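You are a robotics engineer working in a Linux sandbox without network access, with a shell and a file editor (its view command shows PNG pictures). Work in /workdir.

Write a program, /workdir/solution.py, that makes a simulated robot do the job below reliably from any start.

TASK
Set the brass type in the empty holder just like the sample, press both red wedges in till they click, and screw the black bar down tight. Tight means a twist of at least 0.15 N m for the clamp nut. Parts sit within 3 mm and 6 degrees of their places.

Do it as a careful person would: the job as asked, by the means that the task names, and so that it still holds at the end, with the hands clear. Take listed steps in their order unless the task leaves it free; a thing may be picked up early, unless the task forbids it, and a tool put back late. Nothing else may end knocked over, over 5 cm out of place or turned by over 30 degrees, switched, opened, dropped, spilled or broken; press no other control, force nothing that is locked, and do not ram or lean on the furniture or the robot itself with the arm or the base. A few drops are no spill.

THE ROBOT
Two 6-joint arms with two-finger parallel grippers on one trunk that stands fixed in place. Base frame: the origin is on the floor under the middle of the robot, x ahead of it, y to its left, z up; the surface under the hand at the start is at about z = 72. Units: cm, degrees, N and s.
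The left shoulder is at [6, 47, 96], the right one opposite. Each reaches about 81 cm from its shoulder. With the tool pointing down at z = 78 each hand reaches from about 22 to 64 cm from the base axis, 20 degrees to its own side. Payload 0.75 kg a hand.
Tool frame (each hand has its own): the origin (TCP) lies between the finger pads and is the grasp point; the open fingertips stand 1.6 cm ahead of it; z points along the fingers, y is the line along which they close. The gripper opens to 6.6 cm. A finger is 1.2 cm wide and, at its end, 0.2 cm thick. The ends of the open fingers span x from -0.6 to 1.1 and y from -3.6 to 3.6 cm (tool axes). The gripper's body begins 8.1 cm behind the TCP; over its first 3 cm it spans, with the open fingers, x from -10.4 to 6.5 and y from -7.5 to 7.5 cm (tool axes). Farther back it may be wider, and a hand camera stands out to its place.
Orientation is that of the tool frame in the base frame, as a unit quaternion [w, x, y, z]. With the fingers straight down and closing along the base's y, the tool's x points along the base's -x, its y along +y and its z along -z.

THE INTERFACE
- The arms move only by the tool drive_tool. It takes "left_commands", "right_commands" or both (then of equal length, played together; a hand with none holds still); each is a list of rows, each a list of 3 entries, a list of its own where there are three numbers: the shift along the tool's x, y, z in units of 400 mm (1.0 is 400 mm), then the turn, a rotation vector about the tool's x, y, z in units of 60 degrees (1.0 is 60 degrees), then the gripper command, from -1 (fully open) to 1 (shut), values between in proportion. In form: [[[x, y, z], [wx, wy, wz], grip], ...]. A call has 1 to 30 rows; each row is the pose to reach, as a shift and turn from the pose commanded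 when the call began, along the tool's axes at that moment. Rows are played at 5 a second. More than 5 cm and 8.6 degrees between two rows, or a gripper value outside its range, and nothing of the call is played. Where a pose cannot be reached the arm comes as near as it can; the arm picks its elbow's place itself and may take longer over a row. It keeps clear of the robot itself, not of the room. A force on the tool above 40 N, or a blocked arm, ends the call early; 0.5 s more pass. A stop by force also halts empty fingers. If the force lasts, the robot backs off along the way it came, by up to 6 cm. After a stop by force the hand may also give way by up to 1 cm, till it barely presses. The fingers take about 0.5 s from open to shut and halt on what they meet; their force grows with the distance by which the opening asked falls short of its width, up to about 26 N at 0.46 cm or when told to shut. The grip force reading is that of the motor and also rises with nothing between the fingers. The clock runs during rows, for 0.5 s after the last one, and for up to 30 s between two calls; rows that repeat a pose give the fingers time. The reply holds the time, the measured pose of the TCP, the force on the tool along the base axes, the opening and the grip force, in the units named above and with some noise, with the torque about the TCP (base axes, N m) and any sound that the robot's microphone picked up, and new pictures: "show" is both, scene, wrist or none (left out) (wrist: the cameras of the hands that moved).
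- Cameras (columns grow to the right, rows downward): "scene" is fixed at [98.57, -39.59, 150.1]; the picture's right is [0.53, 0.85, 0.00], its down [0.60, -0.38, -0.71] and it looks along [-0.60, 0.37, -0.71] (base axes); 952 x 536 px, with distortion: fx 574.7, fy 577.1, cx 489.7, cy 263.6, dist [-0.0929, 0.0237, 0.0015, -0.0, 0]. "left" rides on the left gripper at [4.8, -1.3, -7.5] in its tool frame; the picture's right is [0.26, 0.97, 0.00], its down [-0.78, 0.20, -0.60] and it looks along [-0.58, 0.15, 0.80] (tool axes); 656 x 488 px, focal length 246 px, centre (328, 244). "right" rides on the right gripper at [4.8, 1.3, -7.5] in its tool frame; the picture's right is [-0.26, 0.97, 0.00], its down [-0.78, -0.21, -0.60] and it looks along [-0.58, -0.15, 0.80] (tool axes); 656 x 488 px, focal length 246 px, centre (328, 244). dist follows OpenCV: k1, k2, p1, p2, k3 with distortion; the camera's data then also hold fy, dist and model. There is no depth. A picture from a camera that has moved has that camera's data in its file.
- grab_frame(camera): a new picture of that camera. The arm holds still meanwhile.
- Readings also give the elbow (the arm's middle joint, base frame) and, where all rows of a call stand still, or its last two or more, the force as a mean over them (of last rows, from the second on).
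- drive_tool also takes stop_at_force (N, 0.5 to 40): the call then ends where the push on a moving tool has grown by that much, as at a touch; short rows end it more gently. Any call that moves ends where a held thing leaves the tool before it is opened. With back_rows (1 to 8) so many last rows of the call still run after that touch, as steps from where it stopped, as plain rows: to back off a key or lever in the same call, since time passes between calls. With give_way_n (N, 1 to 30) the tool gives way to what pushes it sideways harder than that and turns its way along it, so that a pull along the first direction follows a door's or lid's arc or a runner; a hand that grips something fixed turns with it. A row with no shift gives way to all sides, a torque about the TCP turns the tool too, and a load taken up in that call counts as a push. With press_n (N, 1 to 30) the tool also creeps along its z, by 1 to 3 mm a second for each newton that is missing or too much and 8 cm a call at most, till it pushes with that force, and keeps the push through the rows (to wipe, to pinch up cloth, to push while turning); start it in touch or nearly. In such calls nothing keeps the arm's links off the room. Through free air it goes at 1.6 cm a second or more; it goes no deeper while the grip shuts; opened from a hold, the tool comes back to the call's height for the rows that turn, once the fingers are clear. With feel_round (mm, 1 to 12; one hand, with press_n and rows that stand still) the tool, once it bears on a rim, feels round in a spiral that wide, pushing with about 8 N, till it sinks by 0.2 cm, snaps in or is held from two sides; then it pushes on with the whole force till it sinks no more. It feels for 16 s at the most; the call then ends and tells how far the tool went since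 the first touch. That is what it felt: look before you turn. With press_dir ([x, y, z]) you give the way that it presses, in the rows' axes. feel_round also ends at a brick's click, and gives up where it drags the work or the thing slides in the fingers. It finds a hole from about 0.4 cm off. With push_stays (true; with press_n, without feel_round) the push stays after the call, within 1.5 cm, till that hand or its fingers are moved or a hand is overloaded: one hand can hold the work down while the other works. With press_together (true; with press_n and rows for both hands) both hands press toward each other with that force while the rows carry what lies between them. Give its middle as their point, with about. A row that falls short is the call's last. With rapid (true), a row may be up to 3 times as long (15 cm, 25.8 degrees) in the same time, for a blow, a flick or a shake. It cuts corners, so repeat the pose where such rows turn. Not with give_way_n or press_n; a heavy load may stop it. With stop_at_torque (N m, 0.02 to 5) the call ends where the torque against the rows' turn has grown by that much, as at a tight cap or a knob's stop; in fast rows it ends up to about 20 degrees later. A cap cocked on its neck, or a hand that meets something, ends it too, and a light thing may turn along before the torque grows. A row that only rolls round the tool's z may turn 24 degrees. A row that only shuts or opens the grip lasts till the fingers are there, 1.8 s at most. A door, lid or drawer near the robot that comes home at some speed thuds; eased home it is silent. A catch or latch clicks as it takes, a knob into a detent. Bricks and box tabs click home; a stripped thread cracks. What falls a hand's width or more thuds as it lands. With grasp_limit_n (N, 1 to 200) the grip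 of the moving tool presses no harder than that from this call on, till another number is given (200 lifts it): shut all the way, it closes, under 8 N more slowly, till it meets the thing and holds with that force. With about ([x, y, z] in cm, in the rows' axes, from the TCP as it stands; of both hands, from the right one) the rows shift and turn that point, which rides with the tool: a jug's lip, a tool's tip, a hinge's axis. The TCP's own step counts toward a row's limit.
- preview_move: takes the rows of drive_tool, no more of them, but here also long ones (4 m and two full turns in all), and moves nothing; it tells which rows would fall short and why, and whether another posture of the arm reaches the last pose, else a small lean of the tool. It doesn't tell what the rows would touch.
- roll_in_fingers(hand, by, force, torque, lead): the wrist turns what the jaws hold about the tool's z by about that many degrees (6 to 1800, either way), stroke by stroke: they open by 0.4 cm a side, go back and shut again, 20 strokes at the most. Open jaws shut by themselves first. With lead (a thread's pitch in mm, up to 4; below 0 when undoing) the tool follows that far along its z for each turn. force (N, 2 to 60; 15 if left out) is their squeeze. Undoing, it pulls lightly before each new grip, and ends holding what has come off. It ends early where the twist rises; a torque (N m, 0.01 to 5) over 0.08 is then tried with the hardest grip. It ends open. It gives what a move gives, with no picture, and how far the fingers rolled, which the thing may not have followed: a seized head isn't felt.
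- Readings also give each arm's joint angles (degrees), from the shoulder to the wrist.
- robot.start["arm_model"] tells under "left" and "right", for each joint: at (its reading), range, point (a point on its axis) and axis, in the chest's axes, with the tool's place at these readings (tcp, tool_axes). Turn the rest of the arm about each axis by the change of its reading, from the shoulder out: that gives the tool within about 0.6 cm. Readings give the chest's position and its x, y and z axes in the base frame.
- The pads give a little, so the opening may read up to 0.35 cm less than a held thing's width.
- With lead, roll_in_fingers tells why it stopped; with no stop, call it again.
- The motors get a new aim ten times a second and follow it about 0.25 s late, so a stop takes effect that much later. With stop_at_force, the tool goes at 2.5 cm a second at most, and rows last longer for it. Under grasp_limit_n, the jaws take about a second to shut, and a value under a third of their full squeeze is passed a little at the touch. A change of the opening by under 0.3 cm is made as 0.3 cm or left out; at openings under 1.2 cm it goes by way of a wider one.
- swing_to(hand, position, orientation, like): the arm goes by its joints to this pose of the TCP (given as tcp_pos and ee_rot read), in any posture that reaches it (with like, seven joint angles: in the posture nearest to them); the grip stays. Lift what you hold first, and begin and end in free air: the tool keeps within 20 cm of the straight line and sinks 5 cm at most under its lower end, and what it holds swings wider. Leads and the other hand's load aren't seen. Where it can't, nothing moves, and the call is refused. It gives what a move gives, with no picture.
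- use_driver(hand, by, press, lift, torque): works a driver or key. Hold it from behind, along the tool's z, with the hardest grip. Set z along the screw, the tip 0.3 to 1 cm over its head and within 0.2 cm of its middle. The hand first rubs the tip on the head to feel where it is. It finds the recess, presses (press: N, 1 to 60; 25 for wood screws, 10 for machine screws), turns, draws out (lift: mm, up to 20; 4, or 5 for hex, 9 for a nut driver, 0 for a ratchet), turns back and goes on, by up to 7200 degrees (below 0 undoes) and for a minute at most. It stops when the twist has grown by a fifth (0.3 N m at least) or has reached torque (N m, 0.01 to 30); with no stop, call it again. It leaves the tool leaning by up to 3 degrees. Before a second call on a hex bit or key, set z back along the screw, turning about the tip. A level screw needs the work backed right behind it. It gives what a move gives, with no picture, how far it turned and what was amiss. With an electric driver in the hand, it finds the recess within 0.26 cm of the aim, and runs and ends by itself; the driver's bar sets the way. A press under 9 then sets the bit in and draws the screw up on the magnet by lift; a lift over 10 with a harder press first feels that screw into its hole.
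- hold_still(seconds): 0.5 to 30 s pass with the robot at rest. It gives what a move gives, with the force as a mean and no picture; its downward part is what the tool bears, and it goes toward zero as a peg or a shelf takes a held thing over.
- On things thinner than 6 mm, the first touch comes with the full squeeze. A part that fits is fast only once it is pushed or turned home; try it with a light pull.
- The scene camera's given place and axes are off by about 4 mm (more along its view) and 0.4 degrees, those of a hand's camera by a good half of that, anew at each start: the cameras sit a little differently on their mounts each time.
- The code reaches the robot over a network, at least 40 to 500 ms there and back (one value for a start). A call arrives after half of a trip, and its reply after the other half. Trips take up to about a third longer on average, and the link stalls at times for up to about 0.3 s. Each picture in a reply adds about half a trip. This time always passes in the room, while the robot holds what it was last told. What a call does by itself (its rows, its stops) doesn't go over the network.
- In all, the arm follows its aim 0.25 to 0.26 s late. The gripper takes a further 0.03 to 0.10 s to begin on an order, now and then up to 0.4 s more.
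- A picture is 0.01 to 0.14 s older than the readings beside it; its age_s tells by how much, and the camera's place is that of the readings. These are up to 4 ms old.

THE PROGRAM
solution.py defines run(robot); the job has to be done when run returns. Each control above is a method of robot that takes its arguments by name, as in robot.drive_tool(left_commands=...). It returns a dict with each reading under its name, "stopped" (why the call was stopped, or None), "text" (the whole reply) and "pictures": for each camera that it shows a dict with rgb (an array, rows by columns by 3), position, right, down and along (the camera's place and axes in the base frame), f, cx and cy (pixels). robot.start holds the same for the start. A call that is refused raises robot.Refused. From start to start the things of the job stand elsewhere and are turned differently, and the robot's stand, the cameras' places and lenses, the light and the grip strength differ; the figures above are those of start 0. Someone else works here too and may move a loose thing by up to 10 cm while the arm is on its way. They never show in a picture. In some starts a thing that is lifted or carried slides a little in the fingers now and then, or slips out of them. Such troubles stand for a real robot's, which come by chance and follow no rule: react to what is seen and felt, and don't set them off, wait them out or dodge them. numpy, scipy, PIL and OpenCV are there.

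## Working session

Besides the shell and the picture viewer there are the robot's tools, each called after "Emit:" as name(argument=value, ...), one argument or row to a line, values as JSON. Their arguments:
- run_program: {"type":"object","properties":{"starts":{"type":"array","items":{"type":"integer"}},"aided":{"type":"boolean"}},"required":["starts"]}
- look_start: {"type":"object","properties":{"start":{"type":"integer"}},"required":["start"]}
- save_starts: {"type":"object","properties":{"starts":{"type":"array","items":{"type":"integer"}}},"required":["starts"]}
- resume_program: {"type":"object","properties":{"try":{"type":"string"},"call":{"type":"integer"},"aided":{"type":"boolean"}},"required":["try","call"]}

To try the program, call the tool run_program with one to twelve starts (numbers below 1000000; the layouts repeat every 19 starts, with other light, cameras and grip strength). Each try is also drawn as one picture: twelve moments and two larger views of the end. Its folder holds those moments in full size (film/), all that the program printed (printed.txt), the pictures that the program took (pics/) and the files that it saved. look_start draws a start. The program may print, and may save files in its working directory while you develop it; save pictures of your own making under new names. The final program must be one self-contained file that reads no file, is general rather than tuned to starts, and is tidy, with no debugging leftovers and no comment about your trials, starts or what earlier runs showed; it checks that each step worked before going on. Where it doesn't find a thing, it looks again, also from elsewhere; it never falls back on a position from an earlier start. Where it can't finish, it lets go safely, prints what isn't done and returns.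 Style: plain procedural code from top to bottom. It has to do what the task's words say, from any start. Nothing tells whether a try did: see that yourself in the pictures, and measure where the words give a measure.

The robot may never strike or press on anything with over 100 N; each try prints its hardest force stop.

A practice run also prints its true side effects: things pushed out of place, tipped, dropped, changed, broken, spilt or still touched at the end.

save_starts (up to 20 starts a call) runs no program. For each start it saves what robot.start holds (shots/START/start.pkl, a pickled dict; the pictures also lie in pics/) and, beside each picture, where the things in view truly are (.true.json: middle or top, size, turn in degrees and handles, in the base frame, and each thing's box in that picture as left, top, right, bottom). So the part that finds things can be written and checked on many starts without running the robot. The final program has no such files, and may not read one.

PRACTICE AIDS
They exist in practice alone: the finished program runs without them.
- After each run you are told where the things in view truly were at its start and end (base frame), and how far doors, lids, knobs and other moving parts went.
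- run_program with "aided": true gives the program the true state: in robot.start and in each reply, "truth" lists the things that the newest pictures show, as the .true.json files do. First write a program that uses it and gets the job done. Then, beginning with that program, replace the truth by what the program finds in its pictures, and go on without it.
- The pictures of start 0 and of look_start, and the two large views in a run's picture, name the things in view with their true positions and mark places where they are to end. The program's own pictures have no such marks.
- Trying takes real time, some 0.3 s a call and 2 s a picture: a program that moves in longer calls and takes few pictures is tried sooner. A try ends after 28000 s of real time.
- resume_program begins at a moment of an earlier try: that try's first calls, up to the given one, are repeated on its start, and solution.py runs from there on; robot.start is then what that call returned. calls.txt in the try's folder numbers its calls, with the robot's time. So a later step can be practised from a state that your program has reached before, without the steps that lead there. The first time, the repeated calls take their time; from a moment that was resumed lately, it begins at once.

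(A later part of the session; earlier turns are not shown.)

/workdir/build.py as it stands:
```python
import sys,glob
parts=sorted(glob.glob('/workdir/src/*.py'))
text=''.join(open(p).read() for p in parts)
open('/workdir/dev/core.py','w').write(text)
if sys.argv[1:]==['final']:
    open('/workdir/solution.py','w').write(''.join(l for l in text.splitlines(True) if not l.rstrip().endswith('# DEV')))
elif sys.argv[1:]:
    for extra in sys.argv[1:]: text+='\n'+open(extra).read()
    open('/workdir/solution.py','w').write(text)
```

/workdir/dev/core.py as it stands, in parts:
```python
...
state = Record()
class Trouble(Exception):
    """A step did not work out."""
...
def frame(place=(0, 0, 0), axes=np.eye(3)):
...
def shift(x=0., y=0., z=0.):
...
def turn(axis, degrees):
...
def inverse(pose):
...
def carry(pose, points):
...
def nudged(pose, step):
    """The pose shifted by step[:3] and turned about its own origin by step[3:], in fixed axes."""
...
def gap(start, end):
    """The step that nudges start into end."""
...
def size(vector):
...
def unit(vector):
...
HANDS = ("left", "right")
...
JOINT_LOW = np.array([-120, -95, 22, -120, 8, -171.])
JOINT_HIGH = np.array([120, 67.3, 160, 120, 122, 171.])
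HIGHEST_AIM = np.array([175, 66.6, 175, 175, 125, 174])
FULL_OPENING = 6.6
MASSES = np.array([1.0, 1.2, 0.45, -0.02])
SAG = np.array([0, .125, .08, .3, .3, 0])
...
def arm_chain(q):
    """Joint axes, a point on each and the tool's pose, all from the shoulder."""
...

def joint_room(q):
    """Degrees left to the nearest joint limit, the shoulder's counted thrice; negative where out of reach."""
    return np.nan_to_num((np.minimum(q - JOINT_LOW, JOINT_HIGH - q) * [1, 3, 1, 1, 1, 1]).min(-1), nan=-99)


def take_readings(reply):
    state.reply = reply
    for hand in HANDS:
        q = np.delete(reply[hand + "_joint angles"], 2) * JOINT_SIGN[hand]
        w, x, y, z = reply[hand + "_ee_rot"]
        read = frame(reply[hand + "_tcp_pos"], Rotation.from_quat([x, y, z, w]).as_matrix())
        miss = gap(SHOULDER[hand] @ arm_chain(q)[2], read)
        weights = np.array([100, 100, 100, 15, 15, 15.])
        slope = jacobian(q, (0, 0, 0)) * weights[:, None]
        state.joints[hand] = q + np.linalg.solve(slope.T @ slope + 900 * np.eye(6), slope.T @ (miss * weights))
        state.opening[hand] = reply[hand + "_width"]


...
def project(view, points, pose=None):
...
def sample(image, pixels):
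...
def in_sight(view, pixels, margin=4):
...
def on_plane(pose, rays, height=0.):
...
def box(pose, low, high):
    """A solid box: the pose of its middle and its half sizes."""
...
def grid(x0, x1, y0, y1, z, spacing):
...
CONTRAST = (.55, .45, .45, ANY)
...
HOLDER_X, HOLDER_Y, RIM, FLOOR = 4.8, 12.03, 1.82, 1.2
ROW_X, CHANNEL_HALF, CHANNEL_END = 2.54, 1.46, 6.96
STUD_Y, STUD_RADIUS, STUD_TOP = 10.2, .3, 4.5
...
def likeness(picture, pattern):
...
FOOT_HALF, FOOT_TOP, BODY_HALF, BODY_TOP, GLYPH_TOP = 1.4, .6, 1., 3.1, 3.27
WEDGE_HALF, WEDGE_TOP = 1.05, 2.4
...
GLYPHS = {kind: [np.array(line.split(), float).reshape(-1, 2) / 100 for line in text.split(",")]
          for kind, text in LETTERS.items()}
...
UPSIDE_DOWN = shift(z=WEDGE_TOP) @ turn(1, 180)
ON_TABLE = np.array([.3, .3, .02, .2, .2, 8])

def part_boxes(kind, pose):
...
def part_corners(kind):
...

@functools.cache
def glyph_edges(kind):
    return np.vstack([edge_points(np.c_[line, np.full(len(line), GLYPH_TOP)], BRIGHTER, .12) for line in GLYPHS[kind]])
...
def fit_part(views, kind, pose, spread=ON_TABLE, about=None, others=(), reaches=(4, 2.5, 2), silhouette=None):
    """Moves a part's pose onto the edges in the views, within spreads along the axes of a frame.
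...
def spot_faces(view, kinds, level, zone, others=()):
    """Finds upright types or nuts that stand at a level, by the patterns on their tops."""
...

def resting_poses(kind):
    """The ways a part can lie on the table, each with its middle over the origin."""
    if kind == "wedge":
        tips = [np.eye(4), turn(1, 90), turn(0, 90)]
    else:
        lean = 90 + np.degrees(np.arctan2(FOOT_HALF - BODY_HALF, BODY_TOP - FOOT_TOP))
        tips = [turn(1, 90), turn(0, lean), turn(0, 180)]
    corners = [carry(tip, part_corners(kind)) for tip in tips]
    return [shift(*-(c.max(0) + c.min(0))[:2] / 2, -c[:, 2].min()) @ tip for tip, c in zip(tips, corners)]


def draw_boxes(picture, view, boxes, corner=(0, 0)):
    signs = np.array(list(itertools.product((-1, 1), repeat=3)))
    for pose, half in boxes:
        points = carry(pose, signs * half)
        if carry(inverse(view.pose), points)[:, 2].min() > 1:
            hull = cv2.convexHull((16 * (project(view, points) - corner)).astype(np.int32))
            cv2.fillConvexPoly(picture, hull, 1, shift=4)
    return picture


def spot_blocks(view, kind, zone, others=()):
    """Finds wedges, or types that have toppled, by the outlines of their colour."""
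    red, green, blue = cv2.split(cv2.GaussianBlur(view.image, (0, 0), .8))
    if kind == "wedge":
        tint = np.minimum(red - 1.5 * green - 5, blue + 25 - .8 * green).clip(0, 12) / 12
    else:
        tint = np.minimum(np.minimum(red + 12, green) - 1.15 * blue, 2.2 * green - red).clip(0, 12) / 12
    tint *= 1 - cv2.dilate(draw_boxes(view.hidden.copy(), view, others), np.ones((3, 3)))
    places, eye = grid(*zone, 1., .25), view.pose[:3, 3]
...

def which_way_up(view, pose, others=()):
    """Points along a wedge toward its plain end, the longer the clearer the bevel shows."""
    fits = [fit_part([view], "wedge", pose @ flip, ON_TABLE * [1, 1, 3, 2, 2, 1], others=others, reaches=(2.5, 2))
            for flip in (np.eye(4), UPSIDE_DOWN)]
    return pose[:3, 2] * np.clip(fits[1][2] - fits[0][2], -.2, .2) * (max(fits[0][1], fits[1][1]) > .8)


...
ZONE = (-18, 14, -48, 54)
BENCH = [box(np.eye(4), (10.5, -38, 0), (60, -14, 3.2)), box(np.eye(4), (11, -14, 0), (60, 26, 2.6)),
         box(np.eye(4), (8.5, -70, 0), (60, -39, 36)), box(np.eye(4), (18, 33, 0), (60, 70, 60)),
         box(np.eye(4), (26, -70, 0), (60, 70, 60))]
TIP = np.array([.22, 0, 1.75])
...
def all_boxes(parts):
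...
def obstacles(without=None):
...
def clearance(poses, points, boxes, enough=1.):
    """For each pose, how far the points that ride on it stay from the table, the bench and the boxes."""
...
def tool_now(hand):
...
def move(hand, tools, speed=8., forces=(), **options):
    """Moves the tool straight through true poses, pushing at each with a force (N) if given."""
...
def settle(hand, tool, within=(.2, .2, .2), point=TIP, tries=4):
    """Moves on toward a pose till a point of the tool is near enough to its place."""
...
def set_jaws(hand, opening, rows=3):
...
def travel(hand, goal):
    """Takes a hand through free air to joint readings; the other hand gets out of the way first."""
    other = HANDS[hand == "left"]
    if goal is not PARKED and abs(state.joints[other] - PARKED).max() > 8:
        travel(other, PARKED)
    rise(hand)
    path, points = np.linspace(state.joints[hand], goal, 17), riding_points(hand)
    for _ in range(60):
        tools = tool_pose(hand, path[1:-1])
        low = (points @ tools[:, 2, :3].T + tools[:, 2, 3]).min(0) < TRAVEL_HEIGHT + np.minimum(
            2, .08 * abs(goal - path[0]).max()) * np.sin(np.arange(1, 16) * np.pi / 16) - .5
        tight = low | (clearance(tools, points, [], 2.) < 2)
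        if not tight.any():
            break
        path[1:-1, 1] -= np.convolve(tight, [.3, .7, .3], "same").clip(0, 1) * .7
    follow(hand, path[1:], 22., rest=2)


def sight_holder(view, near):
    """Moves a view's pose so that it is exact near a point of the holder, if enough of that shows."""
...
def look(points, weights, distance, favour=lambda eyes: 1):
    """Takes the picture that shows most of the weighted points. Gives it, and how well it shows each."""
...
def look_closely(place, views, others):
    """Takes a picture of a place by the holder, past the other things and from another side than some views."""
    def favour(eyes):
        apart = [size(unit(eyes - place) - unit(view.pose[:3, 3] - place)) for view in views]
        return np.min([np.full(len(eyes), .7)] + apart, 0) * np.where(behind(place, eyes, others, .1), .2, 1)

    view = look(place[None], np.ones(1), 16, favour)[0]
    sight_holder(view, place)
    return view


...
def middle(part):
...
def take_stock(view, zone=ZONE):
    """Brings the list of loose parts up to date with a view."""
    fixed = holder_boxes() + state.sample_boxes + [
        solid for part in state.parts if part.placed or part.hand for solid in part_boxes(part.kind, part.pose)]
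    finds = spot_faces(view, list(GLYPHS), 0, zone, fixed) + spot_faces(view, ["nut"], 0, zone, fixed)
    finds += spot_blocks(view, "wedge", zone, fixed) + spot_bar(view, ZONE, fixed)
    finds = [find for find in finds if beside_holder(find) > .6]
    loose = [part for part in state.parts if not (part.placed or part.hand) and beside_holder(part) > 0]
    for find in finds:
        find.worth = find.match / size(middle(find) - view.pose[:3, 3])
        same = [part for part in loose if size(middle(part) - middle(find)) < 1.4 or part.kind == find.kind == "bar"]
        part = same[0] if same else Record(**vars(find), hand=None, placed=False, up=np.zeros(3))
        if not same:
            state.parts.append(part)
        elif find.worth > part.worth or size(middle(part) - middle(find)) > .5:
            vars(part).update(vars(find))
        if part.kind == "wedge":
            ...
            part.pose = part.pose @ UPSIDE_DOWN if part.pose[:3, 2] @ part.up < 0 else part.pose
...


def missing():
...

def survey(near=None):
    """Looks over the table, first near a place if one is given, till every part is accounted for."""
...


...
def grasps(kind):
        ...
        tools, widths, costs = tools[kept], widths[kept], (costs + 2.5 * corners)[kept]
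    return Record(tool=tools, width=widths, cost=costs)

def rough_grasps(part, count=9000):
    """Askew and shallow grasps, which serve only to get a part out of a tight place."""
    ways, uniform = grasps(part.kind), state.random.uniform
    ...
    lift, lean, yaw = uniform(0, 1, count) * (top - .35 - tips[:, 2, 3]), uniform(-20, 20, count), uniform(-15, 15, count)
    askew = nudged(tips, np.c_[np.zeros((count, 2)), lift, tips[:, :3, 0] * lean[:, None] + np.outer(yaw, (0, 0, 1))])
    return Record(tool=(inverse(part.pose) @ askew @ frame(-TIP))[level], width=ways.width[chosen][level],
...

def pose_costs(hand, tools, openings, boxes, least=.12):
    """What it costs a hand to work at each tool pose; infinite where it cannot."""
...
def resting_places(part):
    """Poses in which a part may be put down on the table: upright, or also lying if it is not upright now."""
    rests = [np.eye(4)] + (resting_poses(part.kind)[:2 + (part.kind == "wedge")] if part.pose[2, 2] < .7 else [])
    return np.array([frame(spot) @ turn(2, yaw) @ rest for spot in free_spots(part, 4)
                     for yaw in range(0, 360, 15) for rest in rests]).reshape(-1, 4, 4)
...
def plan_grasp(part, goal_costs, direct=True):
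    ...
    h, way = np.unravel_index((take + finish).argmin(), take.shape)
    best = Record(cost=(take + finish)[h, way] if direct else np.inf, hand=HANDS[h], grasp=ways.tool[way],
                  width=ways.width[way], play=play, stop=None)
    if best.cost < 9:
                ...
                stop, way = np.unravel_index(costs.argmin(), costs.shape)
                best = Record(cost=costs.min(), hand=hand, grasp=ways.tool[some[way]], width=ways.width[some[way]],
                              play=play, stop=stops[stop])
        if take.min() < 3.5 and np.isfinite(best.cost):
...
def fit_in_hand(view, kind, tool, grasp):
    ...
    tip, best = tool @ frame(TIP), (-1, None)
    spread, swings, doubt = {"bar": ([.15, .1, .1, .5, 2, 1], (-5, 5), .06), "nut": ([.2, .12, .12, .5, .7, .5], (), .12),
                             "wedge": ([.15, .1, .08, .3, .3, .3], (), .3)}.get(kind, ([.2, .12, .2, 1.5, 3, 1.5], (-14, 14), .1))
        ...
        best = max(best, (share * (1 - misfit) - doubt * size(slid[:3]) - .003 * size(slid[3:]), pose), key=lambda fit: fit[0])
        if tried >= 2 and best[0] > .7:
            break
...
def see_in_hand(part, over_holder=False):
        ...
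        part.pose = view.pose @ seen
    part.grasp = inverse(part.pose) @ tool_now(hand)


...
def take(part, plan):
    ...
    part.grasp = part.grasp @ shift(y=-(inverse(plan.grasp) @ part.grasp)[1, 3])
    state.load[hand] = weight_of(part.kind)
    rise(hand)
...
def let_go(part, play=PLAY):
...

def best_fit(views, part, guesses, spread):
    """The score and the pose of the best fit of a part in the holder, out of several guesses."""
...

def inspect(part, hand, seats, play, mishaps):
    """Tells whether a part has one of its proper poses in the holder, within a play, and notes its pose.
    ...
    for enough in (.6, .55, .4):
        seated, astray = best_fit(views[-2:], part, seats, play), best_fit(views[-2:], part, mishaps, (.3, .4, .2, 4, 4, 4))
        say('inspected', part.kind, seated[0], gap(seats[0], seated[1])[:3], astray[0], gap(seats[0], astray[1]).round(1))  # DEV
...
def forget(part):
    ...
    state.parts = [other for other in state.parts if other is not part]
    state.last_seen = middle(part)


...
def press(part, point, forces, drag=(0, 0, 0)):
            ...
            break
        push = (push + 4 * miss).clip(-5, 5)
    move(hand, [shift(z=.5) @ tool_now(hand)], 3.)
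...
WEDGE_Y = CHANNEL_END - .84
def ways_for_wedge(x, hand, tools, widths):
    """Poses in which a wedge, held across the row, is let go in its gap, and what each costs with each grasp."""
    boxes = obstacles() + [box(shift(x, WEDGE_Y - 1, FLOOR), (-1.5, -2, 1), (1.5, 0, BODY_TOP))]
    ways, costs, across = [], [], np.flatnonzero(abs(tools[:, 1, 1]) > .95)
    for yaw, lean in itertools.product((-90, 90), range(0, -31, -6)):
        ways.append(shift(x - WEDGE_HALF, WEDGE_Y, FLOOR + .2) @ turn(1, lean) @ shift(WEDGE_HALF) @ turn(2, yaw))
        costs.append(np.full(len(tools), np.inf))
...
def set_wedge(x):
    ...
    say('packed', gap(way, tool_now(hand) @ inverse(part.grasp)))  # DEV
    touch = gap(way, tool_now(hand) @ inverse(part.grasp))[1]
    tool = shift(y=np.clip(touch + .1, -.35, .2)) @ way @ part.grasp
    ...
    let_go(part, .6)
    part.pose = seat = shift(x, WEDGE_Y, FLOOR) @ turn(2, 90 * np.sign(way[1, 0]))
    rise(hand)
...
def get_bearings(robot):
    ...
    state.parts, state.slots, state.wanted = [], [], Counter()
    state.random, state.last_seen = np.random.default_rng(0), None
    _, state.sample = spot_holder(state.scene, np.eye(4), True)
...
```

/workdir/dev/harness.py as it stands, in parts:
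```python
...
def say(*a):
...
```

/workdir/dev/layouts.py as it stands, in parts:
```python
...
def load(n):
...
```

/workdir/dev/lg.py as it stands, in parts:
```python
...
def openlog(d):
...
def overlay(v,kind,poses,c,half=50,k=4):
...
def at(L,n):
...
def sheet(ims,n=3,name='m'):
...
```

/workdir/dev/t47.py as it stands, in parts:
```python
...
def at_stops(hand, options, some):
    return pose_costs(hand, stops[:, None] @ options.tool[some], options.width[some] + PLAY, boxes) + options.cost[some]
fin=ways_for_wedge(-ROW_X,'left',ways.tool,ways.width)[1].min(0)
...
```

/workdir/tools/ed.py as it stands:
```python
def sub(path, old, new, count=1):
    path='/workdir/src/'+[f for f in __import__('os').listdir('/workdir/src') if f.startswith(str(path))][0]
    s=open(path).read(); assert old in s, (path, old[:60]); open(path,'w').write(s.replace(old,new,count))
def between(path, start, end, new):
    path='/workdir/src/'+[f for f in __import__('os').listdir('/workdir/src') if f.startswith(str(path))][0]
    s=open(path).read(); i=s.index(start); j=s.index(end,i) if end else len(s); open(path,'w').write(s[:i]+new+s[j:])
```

```bash
cd /workdir/tools && python - <<'E'
from ed import *
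# A: the plate that carries the arms
between(20,'def joint_room(q):','def take_readings','''def joint_room(q):
    """Degrees left to the nearest joint limit, or to the robot's own plate; negative where out of reach.

    A degree of the shoulder and a cm to the plate count thrice.
    """
    tool = arm_chain(q)[2]
    x, _, z = np.moveaxis(GRIPPER_BACK @ np.swapaxes(tool[..., :3, :3], -1, -2) + tool[..., None, :3, 3], -1, 0)
    plate = 3 * np.maximum(x - PLATE_FRONT, z - PLATE_TOP).min(-1)
    return np.nan_to_num(np.minimum((np.minimum(q - JOINT_LOW, JOINT_HIGH - q) * [1, 3, 1, 1, 1, 1]).min(-1), plate), nan=-99)


''')
sub(20,'FULL_OPENING = 6.6\n','''PLATE_FRONT, PLATE_TOP = 12.4, -9.5
GRIPPER_BACK = np.array([(x, side * y, z) for x, y, z in ((-11.5, 3, -11.6), (-4, 7.5, -8.1), (6.5, 7.5, -8.1)) for side in (-1, 1)])
FULL_OPENING = 6.6
''')
sub(60,'tight = low | (clearance(tools, points, [], 2.) < 2)','tight = low | (clearance(tools, points, [], 2.) < 2) | (joint_room(path[1:-1]) < -1)')
# B
between(70,'    spread, swings, doubt =','        if tried >= 2','''    spread, doubt = {"bar": ([.12, .08, .1, 1.5, 4, 1], .1), "nut": ([.15, .1, .1, .5, 1, .5], .15),
                     "wedge": ([.15, .1, .08, .3, .3, .3], .3)}.get(kind, ([.2, .12, .15, 1, .7, 1], .12))
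    slides = [(x, z, 0) for x, z in ((0, 0), (-.2, 0), (.2, 0), (0, .4), (-.45, 0), (.45, 0), (0, -.4), (-.4, .6), (.4, .6), (0, 1))]
    swings = [(x, z, swing) for swing in (-8, 8, -16, 16, -26, 26) for x, z, _ in slides[:4]]
    for tried, (x, z, swing) in enumerate(slides + swings):
        start = tip @ shift(x, 0, z) @ turn(1, swing) @ frame(-TIP) @ inverse(grasp)
        pose, share, misfit = fit_part([view], kind, start, spread, tip, reaches=(5, 3, 2), silhouette=CONTRAST if kind == "wedge" else None)
        slid = gap(tip, pose @ grasp @ frame(TIP))
        score = share * (1 - misfit) - doubt * (size(slid[:3]) + bool(swing) * (kind != "bar")) - .003 * size(slid[3:])
        best = max(best, (score, pose), key=lambda fit: fit[0])
''')
# C
sub(70,'return Record(tool=tools, width=widths, cost=costs)','return Record(tool=tools, held=tools, width=widths, cost=costs)')
between(70,'    askew = nudged(tips','def pose_costs','''    held = shift(z=lift) @ tips
    askew = nudged(held, np.c_[np.zeros((count, 3)), tips[:, :3, 0] * lean[:, None] + np.outer(yaw, (0, 0, 1))])
    tool, held = ((inverse(part.pose) @ poses @ frame(-TIP))[level] for poses in (askew, held))
    return Record(tool=tool, held=held, width=ways.width[chosen][level],
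                  cost=(ways.cost[chosen] + lift + (lean / 20)**2 + (yaw / 15)**2)[level])


''')
sub(70,'"""Askew and shallow grasps, which serve only to get a part out of a tight place."""','"""Askew and shallow grasps, to get a part out of a tight place. The jaws then square the part up."""')
sub(70,'''hand=HANDS[h], grasp=ways.tool[way],
                  width''','''hand=HANDS[h], grasp=ways.tool[way],
                  held=ways.tool[way], width''')
sub(70,'stops[:, None] @ options.tool[some]','stops[:, None] @ options.held[some]')
sub(70,'''grasp=ways.tool[some[way]], width=ways.width[some[way]],
                              play''','''grasp=ways.tool[some[way]], held=ways.held[some[way]],
                              width=ways.width[some[way]], play''')
between(70,'    grasp = inverse(part.pose) @ tool_now(hand)\n    part.grasp, part.hand','    state.load[hand] = weight_of','''    off = carry(inverse(tool) @ tool_now(hand), TIP) - TIP
    part.grasp, part.hand, part.width = plan.held @ shift(off[0], 0, off[2]), hand, plan.width
''')
# D
between(50,'def resting_poses(kind):','def draw_boxes','''def resting_poses(kind):
    """A part's poses on the table, each with its middle over the origin: upright, and on each of its four sides."""
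    lean = 90 + np.degrees(np.arctan2(FOOT_HALF - BODY_HALF, BODY_TOP - FOOT_TOP)) * (kind in GLYPHS)
    tips = [np.eye(4), turn(1, 90), turn(0, lean), turn(1, -90), turn(0, -lean)]
    corners = [carry(tip, part_corners(kind)) for tip in tips]
    return [shift(*-(c.max(0) + c.min(0))[:2] / 2, -c[:, 2].min()) @ tip for tip, c in zip(tips, corners)]


''')
sub(70,'''    rests = [np.eye(4)] + (resting_poses(part.kind)[:2 + (part.kind == "wedge")] if part.pose[2, 2] < .7 else [])
''','''    rests = resting_poses(part.kind)[:1 if part.pose[2, 2] > .7 else 5]
''')
between(50,'def spot_blocks(','def which_way_up','''def tint(view, kind):
    """Where a view shows the red of a wedge, or the brass of a type."""
    red, green, blue = cv2.split(cv2.GaussianBlur(view.image, (0, 0), .8))
    if kind == "wedge":
        return np.minimum(red - 1.5 * green - 5, blue + 25 - .8 * green).clip(0, 12) / 12
    return np.minimum(np.minimum(red + 12, 1.5 * green) - 1.3 * blue - 12, 2.4 * green - red).clip(0, 12) / 12


def covered(view, others):
    return cv2.dilate(draw_boxes(view.hidden.copy(), view, others), np.ones((5, 5)))


def blots(view, colour, zone, least):
    """The places where a patch of a colour, about as large as a part, shows over the table."""
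    places, eye = grid(*zone, 1., .25), view.pose[:3, 3]
    cover = cv2.GaussianBlur(sample(colour, project(view, places)) * (size(places - eye) < min(36, 2 * eye[2])), (0, 0), 3)
    while cover.max() > least:
        place = places[np.unravel_index(cover.argmax(), cover.shape)]
        cover[size(places - place) < 2.2] = 0
        yield place


def spot_wedges(view, zone, others=()):
    """Finds wedges on the table by their red outlines."""
    colour, finds = tint(view, "wedge") * (1 - covered(view, others)), []
    for place in blots(view, colour, zone, .62):
        centre = project(view, place)
        half = int(2.8 * view.focal[0] / carry(inverse(view.pose), place)[2])
        slack, corner = half // 3, centre.round() - half
        window = cv2.getRectSubPix(colour, (2 * (half + slack) + 1,) * 2, tuple(corner + half))
        trials = []
        for rest in resting_poses("wedge")[:3]:
            best = (0, None)
            for yaw in range(0, 180, 10):
                pose = shift(*place[:2]) @ turn(2, yaw) @ rest
                score = likeness(window, draw_boxes(np.zeros((2 * half + 1,) * 2, np.uint8), view, part_boxes("wedge", pose), corner))
                if score.max() > best[0]:
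                    offset = np.array(np.unravel_index(score.argmax(), score.shape))[::-1] - slack
                    rays = np.c_[([centre, centre + offset] - view.centre) / view.focal, [1, 1]]
                    best = (score.max(), frame(np.diff(on_plane(view.pose, rays, 1.), axis=0)[0]) @ pose)
            if best[0] > .6:
                pose, share, _ = fit_part([view], "wedge", best[1], others=others, reaches=(3, 2, 2))
                trials.append(Record(kind="wedge", pose=pose, share=share, match=share * best[0]))
        find = max(trials, key=lambda trial: trial.match, default=None)
        if find and find.share > .65:
            finds.append(find)
    return finds


def stray_poses(views, kind, place, others):
    """Likely poses of a type or wedge that lies anyhow near a place, from where its colour shows in the views."""
    corners = part_corners(kind)
    centre = (corners.max(0) + corners.min(0)) / 2
    points, maps, random = np.vstack([corners - centre, .6 * (corners - centre)]), [], state.random
    for view in views:
        hidden = covered(view, others)
        colour = cv2.morphologyEx(np.uint8(tint(view, kind) > .5) & 1 - hidden, cv2.MORPH_CLOSE, np.ones((9, 9)))
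        outside = cv2.distanceTransform(1 - (colour | hidden), cv2.DIST_L2, 3) * size(view.pose[:3, 3] - place) / view.focal[0]
        maps.append(np.float32(np.sqrt(outside + .05) + .2 * (1 - colour)))
    poses = frame(place + random.normal(0, 1.5, (30000, 3)), Rotation.random(30000, random).as_matrix())
    for scatter in (.6, .4, .25, .15, .1, 0):
        spots = points @ np.swapaxes(poses[:, :3, :3], 1, 2) + poses[:, None, :3, 3]
        costs = sum(sample(cost - cost.max(), project(view, spots)).mean(1) for view, cost in zip(views, maps))
        best = poses[np.argsort(costs - spots[..., 2].min(1).clip(None, 0))[:300]]
        poses = nudged(np.repeat(best, 50, 0), random.normal(0, scatter, (15000, 6)) * [1, 1, 1, 40, 40, 40])
    guesses = []
    while len(best) and len(guesses) < 24:
        guesses += [best[0] @ turn(0, flip) @ turn(2, yaw) @ frame(-centre) for flip in (0, 180) for yaw in range(0, 360, 90)]
        best = best[abs(np.swapaxes(best[:, :3, :3], 1, 2) @ best[0, :3, :3])[:, [0, 2]].max(2).min(1) < .97]
    return guesses


''')
sub(60,'spot_blocks(view, "wedge", zone, fixed)','spot_wedges(view, zone, fixed)')
sub(60,'''    view = look(place[None], np.ones(1), 16, favour)[0]
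    sight_holder(view, place)
''','''    view = look(place[None], np.ones(1), 16, favour)[0]
    if (abs(place[:2]) < (HOLDER_X + 2, HOLDER_Y + 2)).all():
        sight_holder(view, place)
''')
sub(60,'a place by the holder, past','a place, past')
between(70,'def best_fit(','def inspect(','')
sub(70,'best_fit(views[-2:], part, seats, play), best_fit(views[-2:], part, mishaps, (.3, .4, .2, 4, 4, 4))','(best_fit(views[-2:], part.kind, guesses, spread, obstacles(part))\n                          for guesses, spread in ((seats, play), (mishaps, ANYHOW)))')
sub(50,'ON_TABLE = np.array([.3, .3, .02, .2, .2, 8])','ON_TABLE, ANYHOW = np.array([.3, .3, .02, .2, .2, 8]), np.array([.3, .3, .25, 5, 5, 5])')
sub(50,'''@functools.cache
def face_drawing''','''def best_fit(views, kind, guesses, spread, others):
    """The score and the pose of the best fit of a part, out of several guesses."""
    fits = [fit_part(views, kind, guess, spread, others=others, reaches=(10, 6, 3, 2),
                     silhouette=None if kind == "wedge" else CONTRAST) for guess in guesses]
    return max(((share * (1 - misfit), pose) for pose, share, misfit in fits), key=lambda fit: fit[0], default=(0., None))


@functools.cache
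def face_drawing''')
between(60,'def survey(',None,'''def stray_places(view):
    """Where a view shows brass or red that belongs to no known part, if a type or a wedge is missing."""
    marks = [box(shift(x, 6.15, FLOOR), (-1, -.75, 0), (1, .75, .01)) for x in (-ROW_X, ROW_X)]
    hidden = covered(view, all_boxes(state.parts) + state.sample_boxes + marks + BENCH[:2])
    kinds = {"wedge" if kind == "wedge" else "type" for kind in missing() if kind not in ("bar", "nut")}
    return [place for kind in kinds for place in blots(view, tint(view, kind) * (1 - hidden), ZONE, .45)]


def seek_stray(place):
    """Looks at a place from two sides, for a missing part that has toppled or fallen onto something."""
    views, fits = [], []
    for _ in range(2):
        views.append(look_closely(place + (0, 0, 1), views, obstacles()))
        take_stock(views[-1])
    for kind in missing():
        if kind == "nut":
            zone = (place[0] - 8, place[0] + 8, place[1] - 14, place[1] + 14)
            guesses = [find.pose for view in views for level in (FLOOR, RIM + .5, 3.3, STUD_TOP) for find in spot_faces(view, [kind], level, zone)]
        elif kind == "bar":
            guesses = [shift(z=z) @ state.last_pose for z in np.arange(-7, .5, .7)]
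        else:
            guesses = stray_poses(views, kind, place + (0, 0, 1), all_boxes(state.parts) + state.sample_boxes)
        fits.append((*best_fit(views, kind, guesses, ANYHOW, obstacles()), kind))
    score, pose, kind = max(fits, key=lambda fit: fit[0], default=(0, None, None))
    say('stray', kind, place, score, pose is not None and gap(np.eye(4), pose))  # DEV
    part = Record(kind=kind, pose=pose, hand=None, placed=False, up=np.zeros(3), worth=1.)
    if score > .4 and all(size(middle(part) - middle(other)) > 1.2 for other in state.parts):
        state.parts.append(part)
        state.last_seen = middle(part)


def survey(near=None):
    """Looks over the table, first near a place if one is given, till every part is accounted for."""
    points = grid(ZONE[0] + 3, ZONE[1] - 4, ZONE[2] + 5, ZONE[3] - 6, 2., 2.5).reshape(-1, 3)
    weights = np.ones(len(points)) if near is None else .02 + np.exp(-(size(points - near * (1, 1, 0)) / 10)**2)
    tried = []
    for count in range(24):
        if not missing():
            return
        say('missing', *missing())  # DEV
        view, shown = look(points, weights, 23)
        weights *= 1 - .9 * shown
        take_stock(view)
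        places = stray_places(view) if near is not None or count > 7 else []
        if near is not None and count % 6 == 2:
            places, tried = places + [near.clip(None, (99, 99, 2))], []
        for place in places:
            if missing() and all(size(place - old) > 2.5 for old in tried):
                seek_stray(place)
                tried.append(place)
    if missing():
        raise Trouble("not to be found: " + ", ".join(missing()))
''')
sub(70,'    state.last_seen = middle(part)\n','    state.last_seen, state.last_pose = middle(part), part.pose\n')
sub(95,'state.random, state.last_seen = np.random.default_rng(0), None','state.random, state.last_seen, state.last_pose = np.random.default_rng(0), None, np.eye(4)')
# E
sub(70,'push = (push + 4 * miss).clip(-5, 5)','push = (push + 7 * miss).clip(-7, 7)')
between(80,'    touch = gap(way','    part.pose = seat = ','''    touch = np.clip(gap(way, tool_now(hand) @ inverse(part.grasp))[1], -.3, .1)
    for back in (.15, .35, -.05, .5):
        tool = shift(y=touch + back) @ way @ part.grasp
        move(hand, [shift(z=.8) @ tool, tool], 3.)
        if gap(tool, tool_now(hand))[2] < .35:
            break
    settle(hand, tool, (.09, .2, .15), inverse(part.grasp)[:3, 3], tries=8)
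    move(hand, [tool_now(hand)], 3., [(0, 0, -2)])
    say('lowered', back, gap(way, tool_now(hand) @ inverse(part.grasp)))  # DEV
    set_jaws(hand, part.width - .1, 2)
    let_go(part, .6)
''')
sub(80,'(-1.5, -2, 1), (1.5, 0, BODY_TOP))]','(-1.5, -2, 1), (1.5, .15, BODY_TOP))]')
sub(80,'shift(x - WEDGE_HALF, WEDGE_Y, FLOOR + .2)','shift(x - WEDGE_HALF + lean / 200, WEDGE_Y, FLOOR + .2)')
E
cd ..; python build.py; cd dev; cat > t48.py <<'E'
from lg import *
core.say=lambda *a:None
import sys
for run,a,b,kind in (('032_start4',150,206,'A'),('032_start9',41,97,'K')):
    L=openlog(run);inv=inverse(nudged(state.site,state.values[:6]));state.random=np.random.default_rng(0)
    vs=[at(L,e['n']) for e in L if a<=e['n']<=b and e.get('pictures')]
    t=[t for e in L if e['n']>a for t in e.get('truth',[]) if 'r %s type'%kind.lower() in t['name']][0];c=carry(inv,t['centre']);print(run,c,t['yaw'],t['tilt'])
    print([[p[:2].round(0).tolist() for p in stray_places(v)] for v in vs])
    good=[v for v in vs if in_sight(v,project(v,c[None]),25)[0] and size(v.pose[:3,3]-c)<27];print(len(good),[unit(v.pose[:3,3]-c) for v in good])
    ims=[]
    for pair in list(itertools.combinations(good,2))[:4]:
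        t0=time.time();g=stray_poses(pair,kind,c+(1,-1,0),all_boxes(state.parts)+state.sample_boxes);t1=time.time()
        s,pose=best_fit(pair,kind,g,ANYHOW,obstacles());print(len(g),round(s,2),carry(pose,(0,0,1.63)),np.degrees(np.arccos(pose[2,2])).round(),round(t1-t0,1),round(time.time()-t1,1))
        ims+=[overlay(v,kind,[pose],project(v,c),35,3) for v in pair]
    sheet(ims[:6],6,'m'+run[-1])
im=[cv2.imread('/workdir/v/m%s.png'%k) for k in '49'];w=min(i.shape[1] for i in im);cv2.imwrite('/workdir/v/m.png',np.vstack([i[:,:w] for i in im]))
E
python t48.py | sed 's/array//g; s/  */ /g'
```

```text
032_start4 [ 4.88 21.34 1.25] -63.0 99
[[[-18.0, 22.0]], [[6.0, 21.0]], [[-18.0, 11.0], [-18.0, 9.0]], [[5.0, 21.0]], [[6.0, 22.0]], [], [], [], [[-18.0, 14.0]], [[5.0, 21.0]], [[-18.0, -0.0], [-18.0, 6.0], [-18.0, 2.0]], [], [[12.0, 42.0], [13.0, 40.0], [13.0, 38.0], [12.0, 44.0], [-18.0, 46.0]], [], [[-18.0, -44.0]], [[-18.0, 22.0]], [[-18.0, 13.0], [-18.0, 20.0]], [[5.0, 21.0], [12.0, 42.0], [13.0, 39.0], [13.0, 37.0], [12.0, 44.0]], [[6.0, 21.0], [-18.0, 54.0], [-18.0, 48.0], [7.0, 20.0]], [], [], [], [[6.0, 21.0], [13.0, 40.0], [12.0, 42.0], [13.0, 38.0], [12.0, 44.0], [13.0, 35.0]], []]
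5 [([-0.05, -0.22, 0.97]), ([-0.07, 0.44, 0.9 ]), ([-0.29, -0.07, 0.95]), ([-0.05, 0.15, 0.99]), ([-0.44, 0.38, 0.81])]
24 0.54 [ 5.03 21.11 1.34] 99.0 0.4 0.9
16 0.37 [ 4.98 20.86 3.53] 157.0 0.3 0.6
16 0.37 [ 5.31 20.93 1.2 ] 171.0 0.3 0.6
8 0.34 [ 4.63 20.65 3.27] 173.0 0.3 0.3
032_start9 [ 2.83 -4.37 3.42] -89.0 28
[[[4.0, -5.0]], [[4.0, -4.0], [14.0, -9.0]], [[-18.0, -26.0]], [[5.0, -5.0]], [[2.0, -4.0]], [], [], [[13.0, 40.0], [13.0, 42.0], [13.0, 44.0], [14.0, 38.0]], [[4.0, -4.0]], [], [[13.0, 38.0], [13.0, 36.0]], [[-18.0, 39.0], [12.0, 36.0]], [], [[5.0, -5.0]], [], [], [[12.0, 41.0], [13.0, 39.0], [12.0, 44.0], [13.0, 37.0]], [[-18.0, 29.0]], [], [], [[12.0, 42.0], [14.0, 41.0]], [], [], [[-18.0, 33.0], [-18.0, 14.0]]]
5 [([-0.27, 0.03, 0.96]), ([ 0.05, -0.06, 1. ]), ([-0.36, 0.4 , 0.84]), ([-0.23, -0.17, 0.96]), ([-0.29, 0.28, 0.92])]
16 0.72 [ 3.03 -4.6 3.53] 27.0 0.3 0.5
8 0.32 [ 3.73 -4.71 1.34] 169.0 0.3 0.3
16 0.6 [ 3.15 -4.58 3.15] 28.0 0.3 0.5
8 0.5 [ 3.12 -4.63 3.14] 28.0 0.3 0.3
```

```bash
cd /workdir; ls; wc -l src/*; cat build.py; cat dev/full.py
```

```text
build.py
dev
f.sh
g.sh
pics
runs
s.sh
shots
solution.py
src
start0
tools
v
    81 src/10_geometry.py
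   169 src/20_arm.py
   161 src/30_camera.py
   191 src/40_calibrate.py
   303 src/50_parts.py
   283 src/60_moves.py
   417 src/70_grasp.py
   180 src/80_rows.py
   116 src/90_clamp.py
    88 src/95_job.py
  1989 total
import sys,glob
parts=sorted(glob.glob('/workdir/src/*.py'))
text=''.join(open(p).read() for p in parts)
open('/workdir/dev/core.py','w').write(text)
if sys.argv[1:]==['final']:
    open('/workdir/solution.py','w').write(''.join(l for l in text.splitlines(True) if not l.rstrip().endswith('# DEV')))
elif sys.argv[1:]:
    for extra in sys.argv[1:]: text+='\n'+open(extra).read()
    open('/workdir/solution.py','w').write(text)
def main(robot):
    state.robot = robot
    get_bearings(robot)
    whole(robot)
```

```bash
cd /workdir; cat src/10*; cat src/20*
```

```text
"""Sets the brass type like the sample, wedges both rows and screws the bar down.

Lengths are in cm and angles in degrees. Poses are 4 x 4 matrices in the holder's frame: its origin
lies on the table under the holder's middle, y runs along the channels toward the wedges, z is up.
"""
import functools
import itertools
from collections import Counter
from types import SimpleNamespace as Record

import cv2
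import numpy as np
from scipy.spatial.transform import Rotation

state = Record()


class Trouble(Exception):
    """A step did not work out."""


# ---------------------------------------------------------------- poses

def frame(place=(0, 0, 0), axes=np.eye(3)):
    place, axes = np.asarray(place, float), np.asarray(axes, float)
    pose = np.zeros(np.broadcast_shapes(place.shape[:-1], axes.shape[:-2]) + (4, 4))
    pose[..., :3, :3], pose[..., :3, 3], pose[..., 3, 3] = axes, place, 1
    return pose


def shift(x=0., y=0., z=0.):
    return frame(np.stack(np.broadcast_arrays(x, y, z), -1))


def turn(axis, degrees):
    angle = np.radians(degrees)
    pose = np.zeros(np.shape(angle) + (4, 4))
    i, j = (axis + 1) % 3, (axis + 2) % 3
    pose[..., axis, axis] = pose[..., 3, 3] = 1
    pose[..., i, i] = pose[..., j, j] = np.cos(angle)
    pose[..., j, i] = np.sin(angle)
    pose[..., i, j] = -np.sin(angle)
    return pose


def inverse(pose):
    axes = np.swapaxes(pose[..., :3, :3], -1, -2)
    return frame(-(axes @ pose[..., :3, 3:])[..., 0], axes)


def carry(pose, points):
    return np.asarray(points, float) @ pose[:3, :3].T + pose[:3, 3]


def nudged(pose, step):
    """The pose shifted by step[:3] and turned about its own origin by step[3:], in fixed axes."""
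    step = np.array(step, float)
    axes = Rotation.from_rotvec(step[..., 3:], degrees=True).as_matrix() @ pose[..., :3, :3]
    return frame(pose[..., :3, 3] + step[..., :3], axes)


def gap(start, end):
    """The step that nudges start into end."""
    axes = end[..., :3, :3] @ np.swapaxes(start[..., :3, :3], -1, -2)
    return np.concatenate([end[..., :3, 3] - start[..., :3, 3],
                           Rotation.from_matrix(axes).as_rotvec(degrees=True)], -1)


def size(vector):
    return np.linalg.norm(vector, axis=-1)


def unit(vector):
    return vector / (size(vector)[..., None] + 1e-9)


def slopes(function, count):
    """A function's value at zero and its derivatives there, along a new last axis."""
    value = function(np.zeros(count))
    return value, np.stack([(function(1e-4 * way) - value) / 1e-4 for way in np.eye(count)], -1)


# ---------------------------------------------------------------- the arms

HANDS = ("left", "right")
SHOULDER = {"left": shift(6, 47, 96), "right": shift(6, -47, 96)}
JOINT_SIGN = {"left": np.array([-1, 1, 1, -1, 1, -1.]), "right": np.ones(6)}
UPPER_ARM, FOREARM, HAND_LENGTH, ELBOW_OFFSET = 30.594, 30.0, 19.974, 11.31
JOINT_LOW = np.array([-120, -95, 22, -120, 8, -171.])
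JOINT_HIGH = np.array([120, 67.3, 160, 120, 122, 171.])
HIGHEST_AIM = np.array([175, 66.6, 175, 175, 125, 174])
PLATE_FRONT, PLATE_TOP = 12.4, -9.5
GRIPPER_BACK = np.array([(x, side * y, z) for x, y, z in ((-11.5, 3, -11.6), (-4, 7.5, -8.1), (6.5, 7.5, -8.1)) for side in (-1, 1)])
FULL_OPENING = 6.6
MASSES = np.array([1.0, 1.2, 0.45, -0.02])
SAG = np.array([0, .125, .08, .3, .3, 0])
FRICTION = np.array([.25, .65, .4, .15, .15, .25])
COMPLIANCE = np.array([.77, .17, .24, .9, .4, 3.3])


def arm_chain(q):
    """Joint axes, a point on each and the tool's pose, all from the shoulder."""
    q = np.asarray(q, float)
    waist = turn(2, q[..., 0])
    upper = waist @ turn(1, q[..., 1] + ELBOW_OFFSET - 90)
    fore = waist @ turn(1, q[..., 1] + q[..., 2] - 90)
    rolled = fore @ turn(0, q[..., 3])
    hand = rolled @ turn(1, q[..., 4])
    elbow = UPPER_ARM * upper[..., :3, 0]
    wrist = elbow + FOREARM * fore[..., :3, 0]
    axes = [waist[..., :3, 2], waist[..., :3, 1], waist[..., :3, 1], fore[..., :3, 0], rolled[..., :3, 1],
            hand[..., :3, 0]]
    tool = frame(wrist + HAND_LENGTH * hand[..., :3, 0], (hand @ turn(0, q[..., 5]) @ turn(1, 90))[..., :3, :3])
    return np.stack(axes, -2), np.stack([0 * elbow, 0 * elbow, elbow, wrist, wrist, wrist], -2), tool


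def arm_angles(tool):
    """Joint angles for a tool pose given from the shoulder; NaN where it is out of reach."""
    wrist = tool[..., :3, 3] - HAND_LENGTH * tool[..., :3, 2]
    span = size(wrist)
    pitch = np.arctan2(size(wrist[..., :2]), wrist[..., 2])
    with np.errstate(invalid="ignore"):
        upper = np.degrees(pitch - np.arccos((UPPER_ARM**2 + span**2 - FOREARM**2) / (2 * UPPER_ARM * span)))
        fore = np.degrees(pitch + np.arccos((FOREARM**2 + span**2 - UPPER_ARM**2) / (2 * FOREARM * span)))
    waist = np.degrees(np.arctan2(wrist[..., 1], wrist[..., 0]))
    m = turn(1, 90 - fore) @ turn(2, -waist) @ tool @ turn(1, -90)
    last = np.degrees([np.arctan2(m[..., 1, 0], -m[..., 2, 0]), np.arccos(np.clip(m[..., 0, 0], -1, 1)),
                       np.arctan2(m[..., 0, 1], m[..., 0, 2])])
    return np.stack([waist, upper - ELBOW_OFFSET, fore - upper + ELBOW_OFFSET, *last], -1)


def weight_levers(q):
    """Torque (N m) on each joint from 1 kg at the elbow, the wrist, the TCP and 1 m beside the TCP."""
    axes, pivots, tool = arm_chain(q)
    points = np.stack([pivots[..., 2, :], pivots[..., 3, :], tool[..., :3, 3]], -2)
    arms = points[..., None, :, :] - pivots[..., :, None, :]
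    arms[..., 3:, 0, :] = 0
    arms = np.concatenate([arms, 100 * tool[..., None, None, :3, 0] + 0 * arms[..., :1, :]], -2)
    return .0981 * (arms[..., 0] * axes[..., None, 1] - arms[..., 1] * axes[..., None, 0])


def weight_torques(hand, q):
    return weight_levers(q) @ (MASSES + [0, 0, state.load[hand], 0])


def jacobian(q, point):
    """Motion (cm, degrees) of a point fixed in the tool, per degree of each joint, in base axes."""
    axes, pivots, tool = arm_chain(q)
    return np.vstack([np.radians(np.cross(axes, carry(tool, point) - pivots)).T, axes.T])


def tool_pose(hand, q, model=None):
    """Where the tool truly is when the joints read q."""
    arm = (model or state.model).arms[hand]
    return arm.shoulder @ arm_chain(q + arm.offset + arm.flex * weight_torques(hand, q))[2]


def joints_for(hand, tool):
    """What the joints read when the tool truly has this pose."""
    arm = state.model.arms[hand]
    q = arm_angles(inverse(arm.shoulder) @ tool) - arm.offset
    return q - arm.flex * weight_torques(hand, q - arm.flex * weight_torques(hand, q))


def joint_room(q):
    """Degrees left to the nearest joint limit, or to the robot's own plate; negative where out of reach.

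    A degree of the shoulder and a cm to the plate count thrice.
    """
    tool = arm_chain(q)[2]
    x, _, z = np.moveaxis(GRIPPER_BACK @ np.swapaxes(tool[..., :3, :3], -1, -2) + tool[..., None, :3, 3], -1, 0)
    plate = 3 * np.maximum(x - PLATE_FRONT, z - PLATE_TOP).min(-1)
    return np.nan_to_num(np.minimum((np.minimum(q - JOINT_LOW, JOINT_HIGH - q) * [1, 3, 1, 1, 1, 1]).min(-1), plate), nan=-99)


def take_readings(reply):
    state.reply = reply
    for hand in HANDS:
        q = np.delete(reply[hand + "_joint angles"], 2) * JOINT_SIGN[hand]
        w, x, y, z = reply[hand + "_ee_rot"]
        read = frame(reply[hand + "_tcp_pos"], Rotation.from_quat([x, y, z, w]).as_matrix())
        miss = gap(SHOULDER[hand] @ arm_chain(q)[2], read)
        weights = np.array([100, 100, 100, 15, 15, 15.])
        slope = jacobian(q, (0, 0, 0)) * weights[:, None]
        state.joints[hand] = q + np.linalg.solve(slope.T @ slope + 900 * np.eye(6), slope.T @ (miss * weights))
        state.opening[hand] = reply[hand + "_width"]


def play(hand, aims, **options):
    """Sends joint aims to an arm, one a row. Tells whether they were played without a stop on torque."""
    poses, last = [], state.aim[hand]
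    for aim in np.minimum(aims, HIGHEST_AIM):
        step = gap(*arm_chain([last, aim])[2])
        count = int(max(size(step[:3]) / 4.8, size(step[3:]) / 8.3)) + 1
        poses += list(np.linspace(last, aim, count + 1)[1:])
        last = aim
    for first in range(0, len(poses), 30):
        part = np.array(poses[first:first + 30])
        steps = gap(np.eye(4), inverse(arm_chain(state.aim[hand])[2]) @ arm_chain(part)[2])
        grip = float(np.clip(1 - 2 * state.asked[hand] / FULL_OPENING, -1, 1))
        rows = [[(step[:3] / 40).tolist(), (step[3:] / 60).tolist(), grip] for step in steps]
        reply = state.robot.drive_tool(**{hand + "_commands": rows}, **options)
        take_readings(reply)
        state.aim[hand] = part[-1]
        state.heard += str(reply.get("heard", ""))
        if reply["stopped"] or "out of reach" in reply["text"]:
            reset_aim(hand)
            if "torque grew" not in str(reply["stopped"]):
                raise Trouble(reply["stopped"] or "a pose is out of reach")
            return False
    return True


def reset_aim(hand):
    """Makes the robot's commanded pose a known one again, without moving the arm."""
    q = state.joints[hand]
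    state.aim[hand] = q - SAG * weight_torques(hand, q)
    pose = SHOULDER[hand] @ arm_chain(state.aim[hand])[2]
    orientation = np.roll(Rotation.from_matrix(pose[:3, :3]).as_quat(), 1)
    try:
        take_readings(state.robot.swing_to(hand=hand, position=pose[:3, 3].tolist(), orientation=orientation.tolist()))
    except state.robot.Refused as refusal:
        say('REFUSED', str(refusal)[:150])  # DEV
        state.aim[hand] = q


def aims_for(hand, path):
    """Aims that lead the soft joints along a path of readings, against sag and friction."""
    sag, last = SAG * weight_torques(hand, path), state.joints[hand]
    lead = np.clip((state.aim[hand] - last + sag[0]) / FRICTION, -1, 1)
    aims = []
    for q, down in zip(path, sag):
        lead = np.clip(lead + (q - last) / .03, -1, 1)
        aims.append(q - down + lead * FRICTION)
        last = q
    return np.array(aims)


def follow(hand, corners, speed=20., rest=1, **options):
    """Moves through joint readings at a speed (cm/s), easing in and out."""
    corners = np.vstack([state.joints[hand], corners])
    fine = np.vstack([np.linspace(a, b, 8, endpoint=False) for a, b in zip(corners, corners[1:])] + [corners[-1]])
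    tools = arm_chain(fine)[2]
    steps = gap(tools[:-1], tools[1:])
    rows = np.r_[0, np.cumsum(np.maximum(size(steps[:, :3]) * 5 / speed, size(steps[:, 3:]) / 7.6) + 1e-6)]
    count = int(rows[-1] + 2)
    pace = np.cumsum(np.minimum(1, np.minimum(np.arange(1, count + 1) / 2, np.arange(count, 0, -1) / 3)))
    path = np.stack([np.interp(pace / pace[-1] * rows[-1], rows, column) for column in fine.T], -1)
    aims = aims_for(hand, path)
    return play(hand, list(aims) + [aims[-1]] * rest, **options)
```

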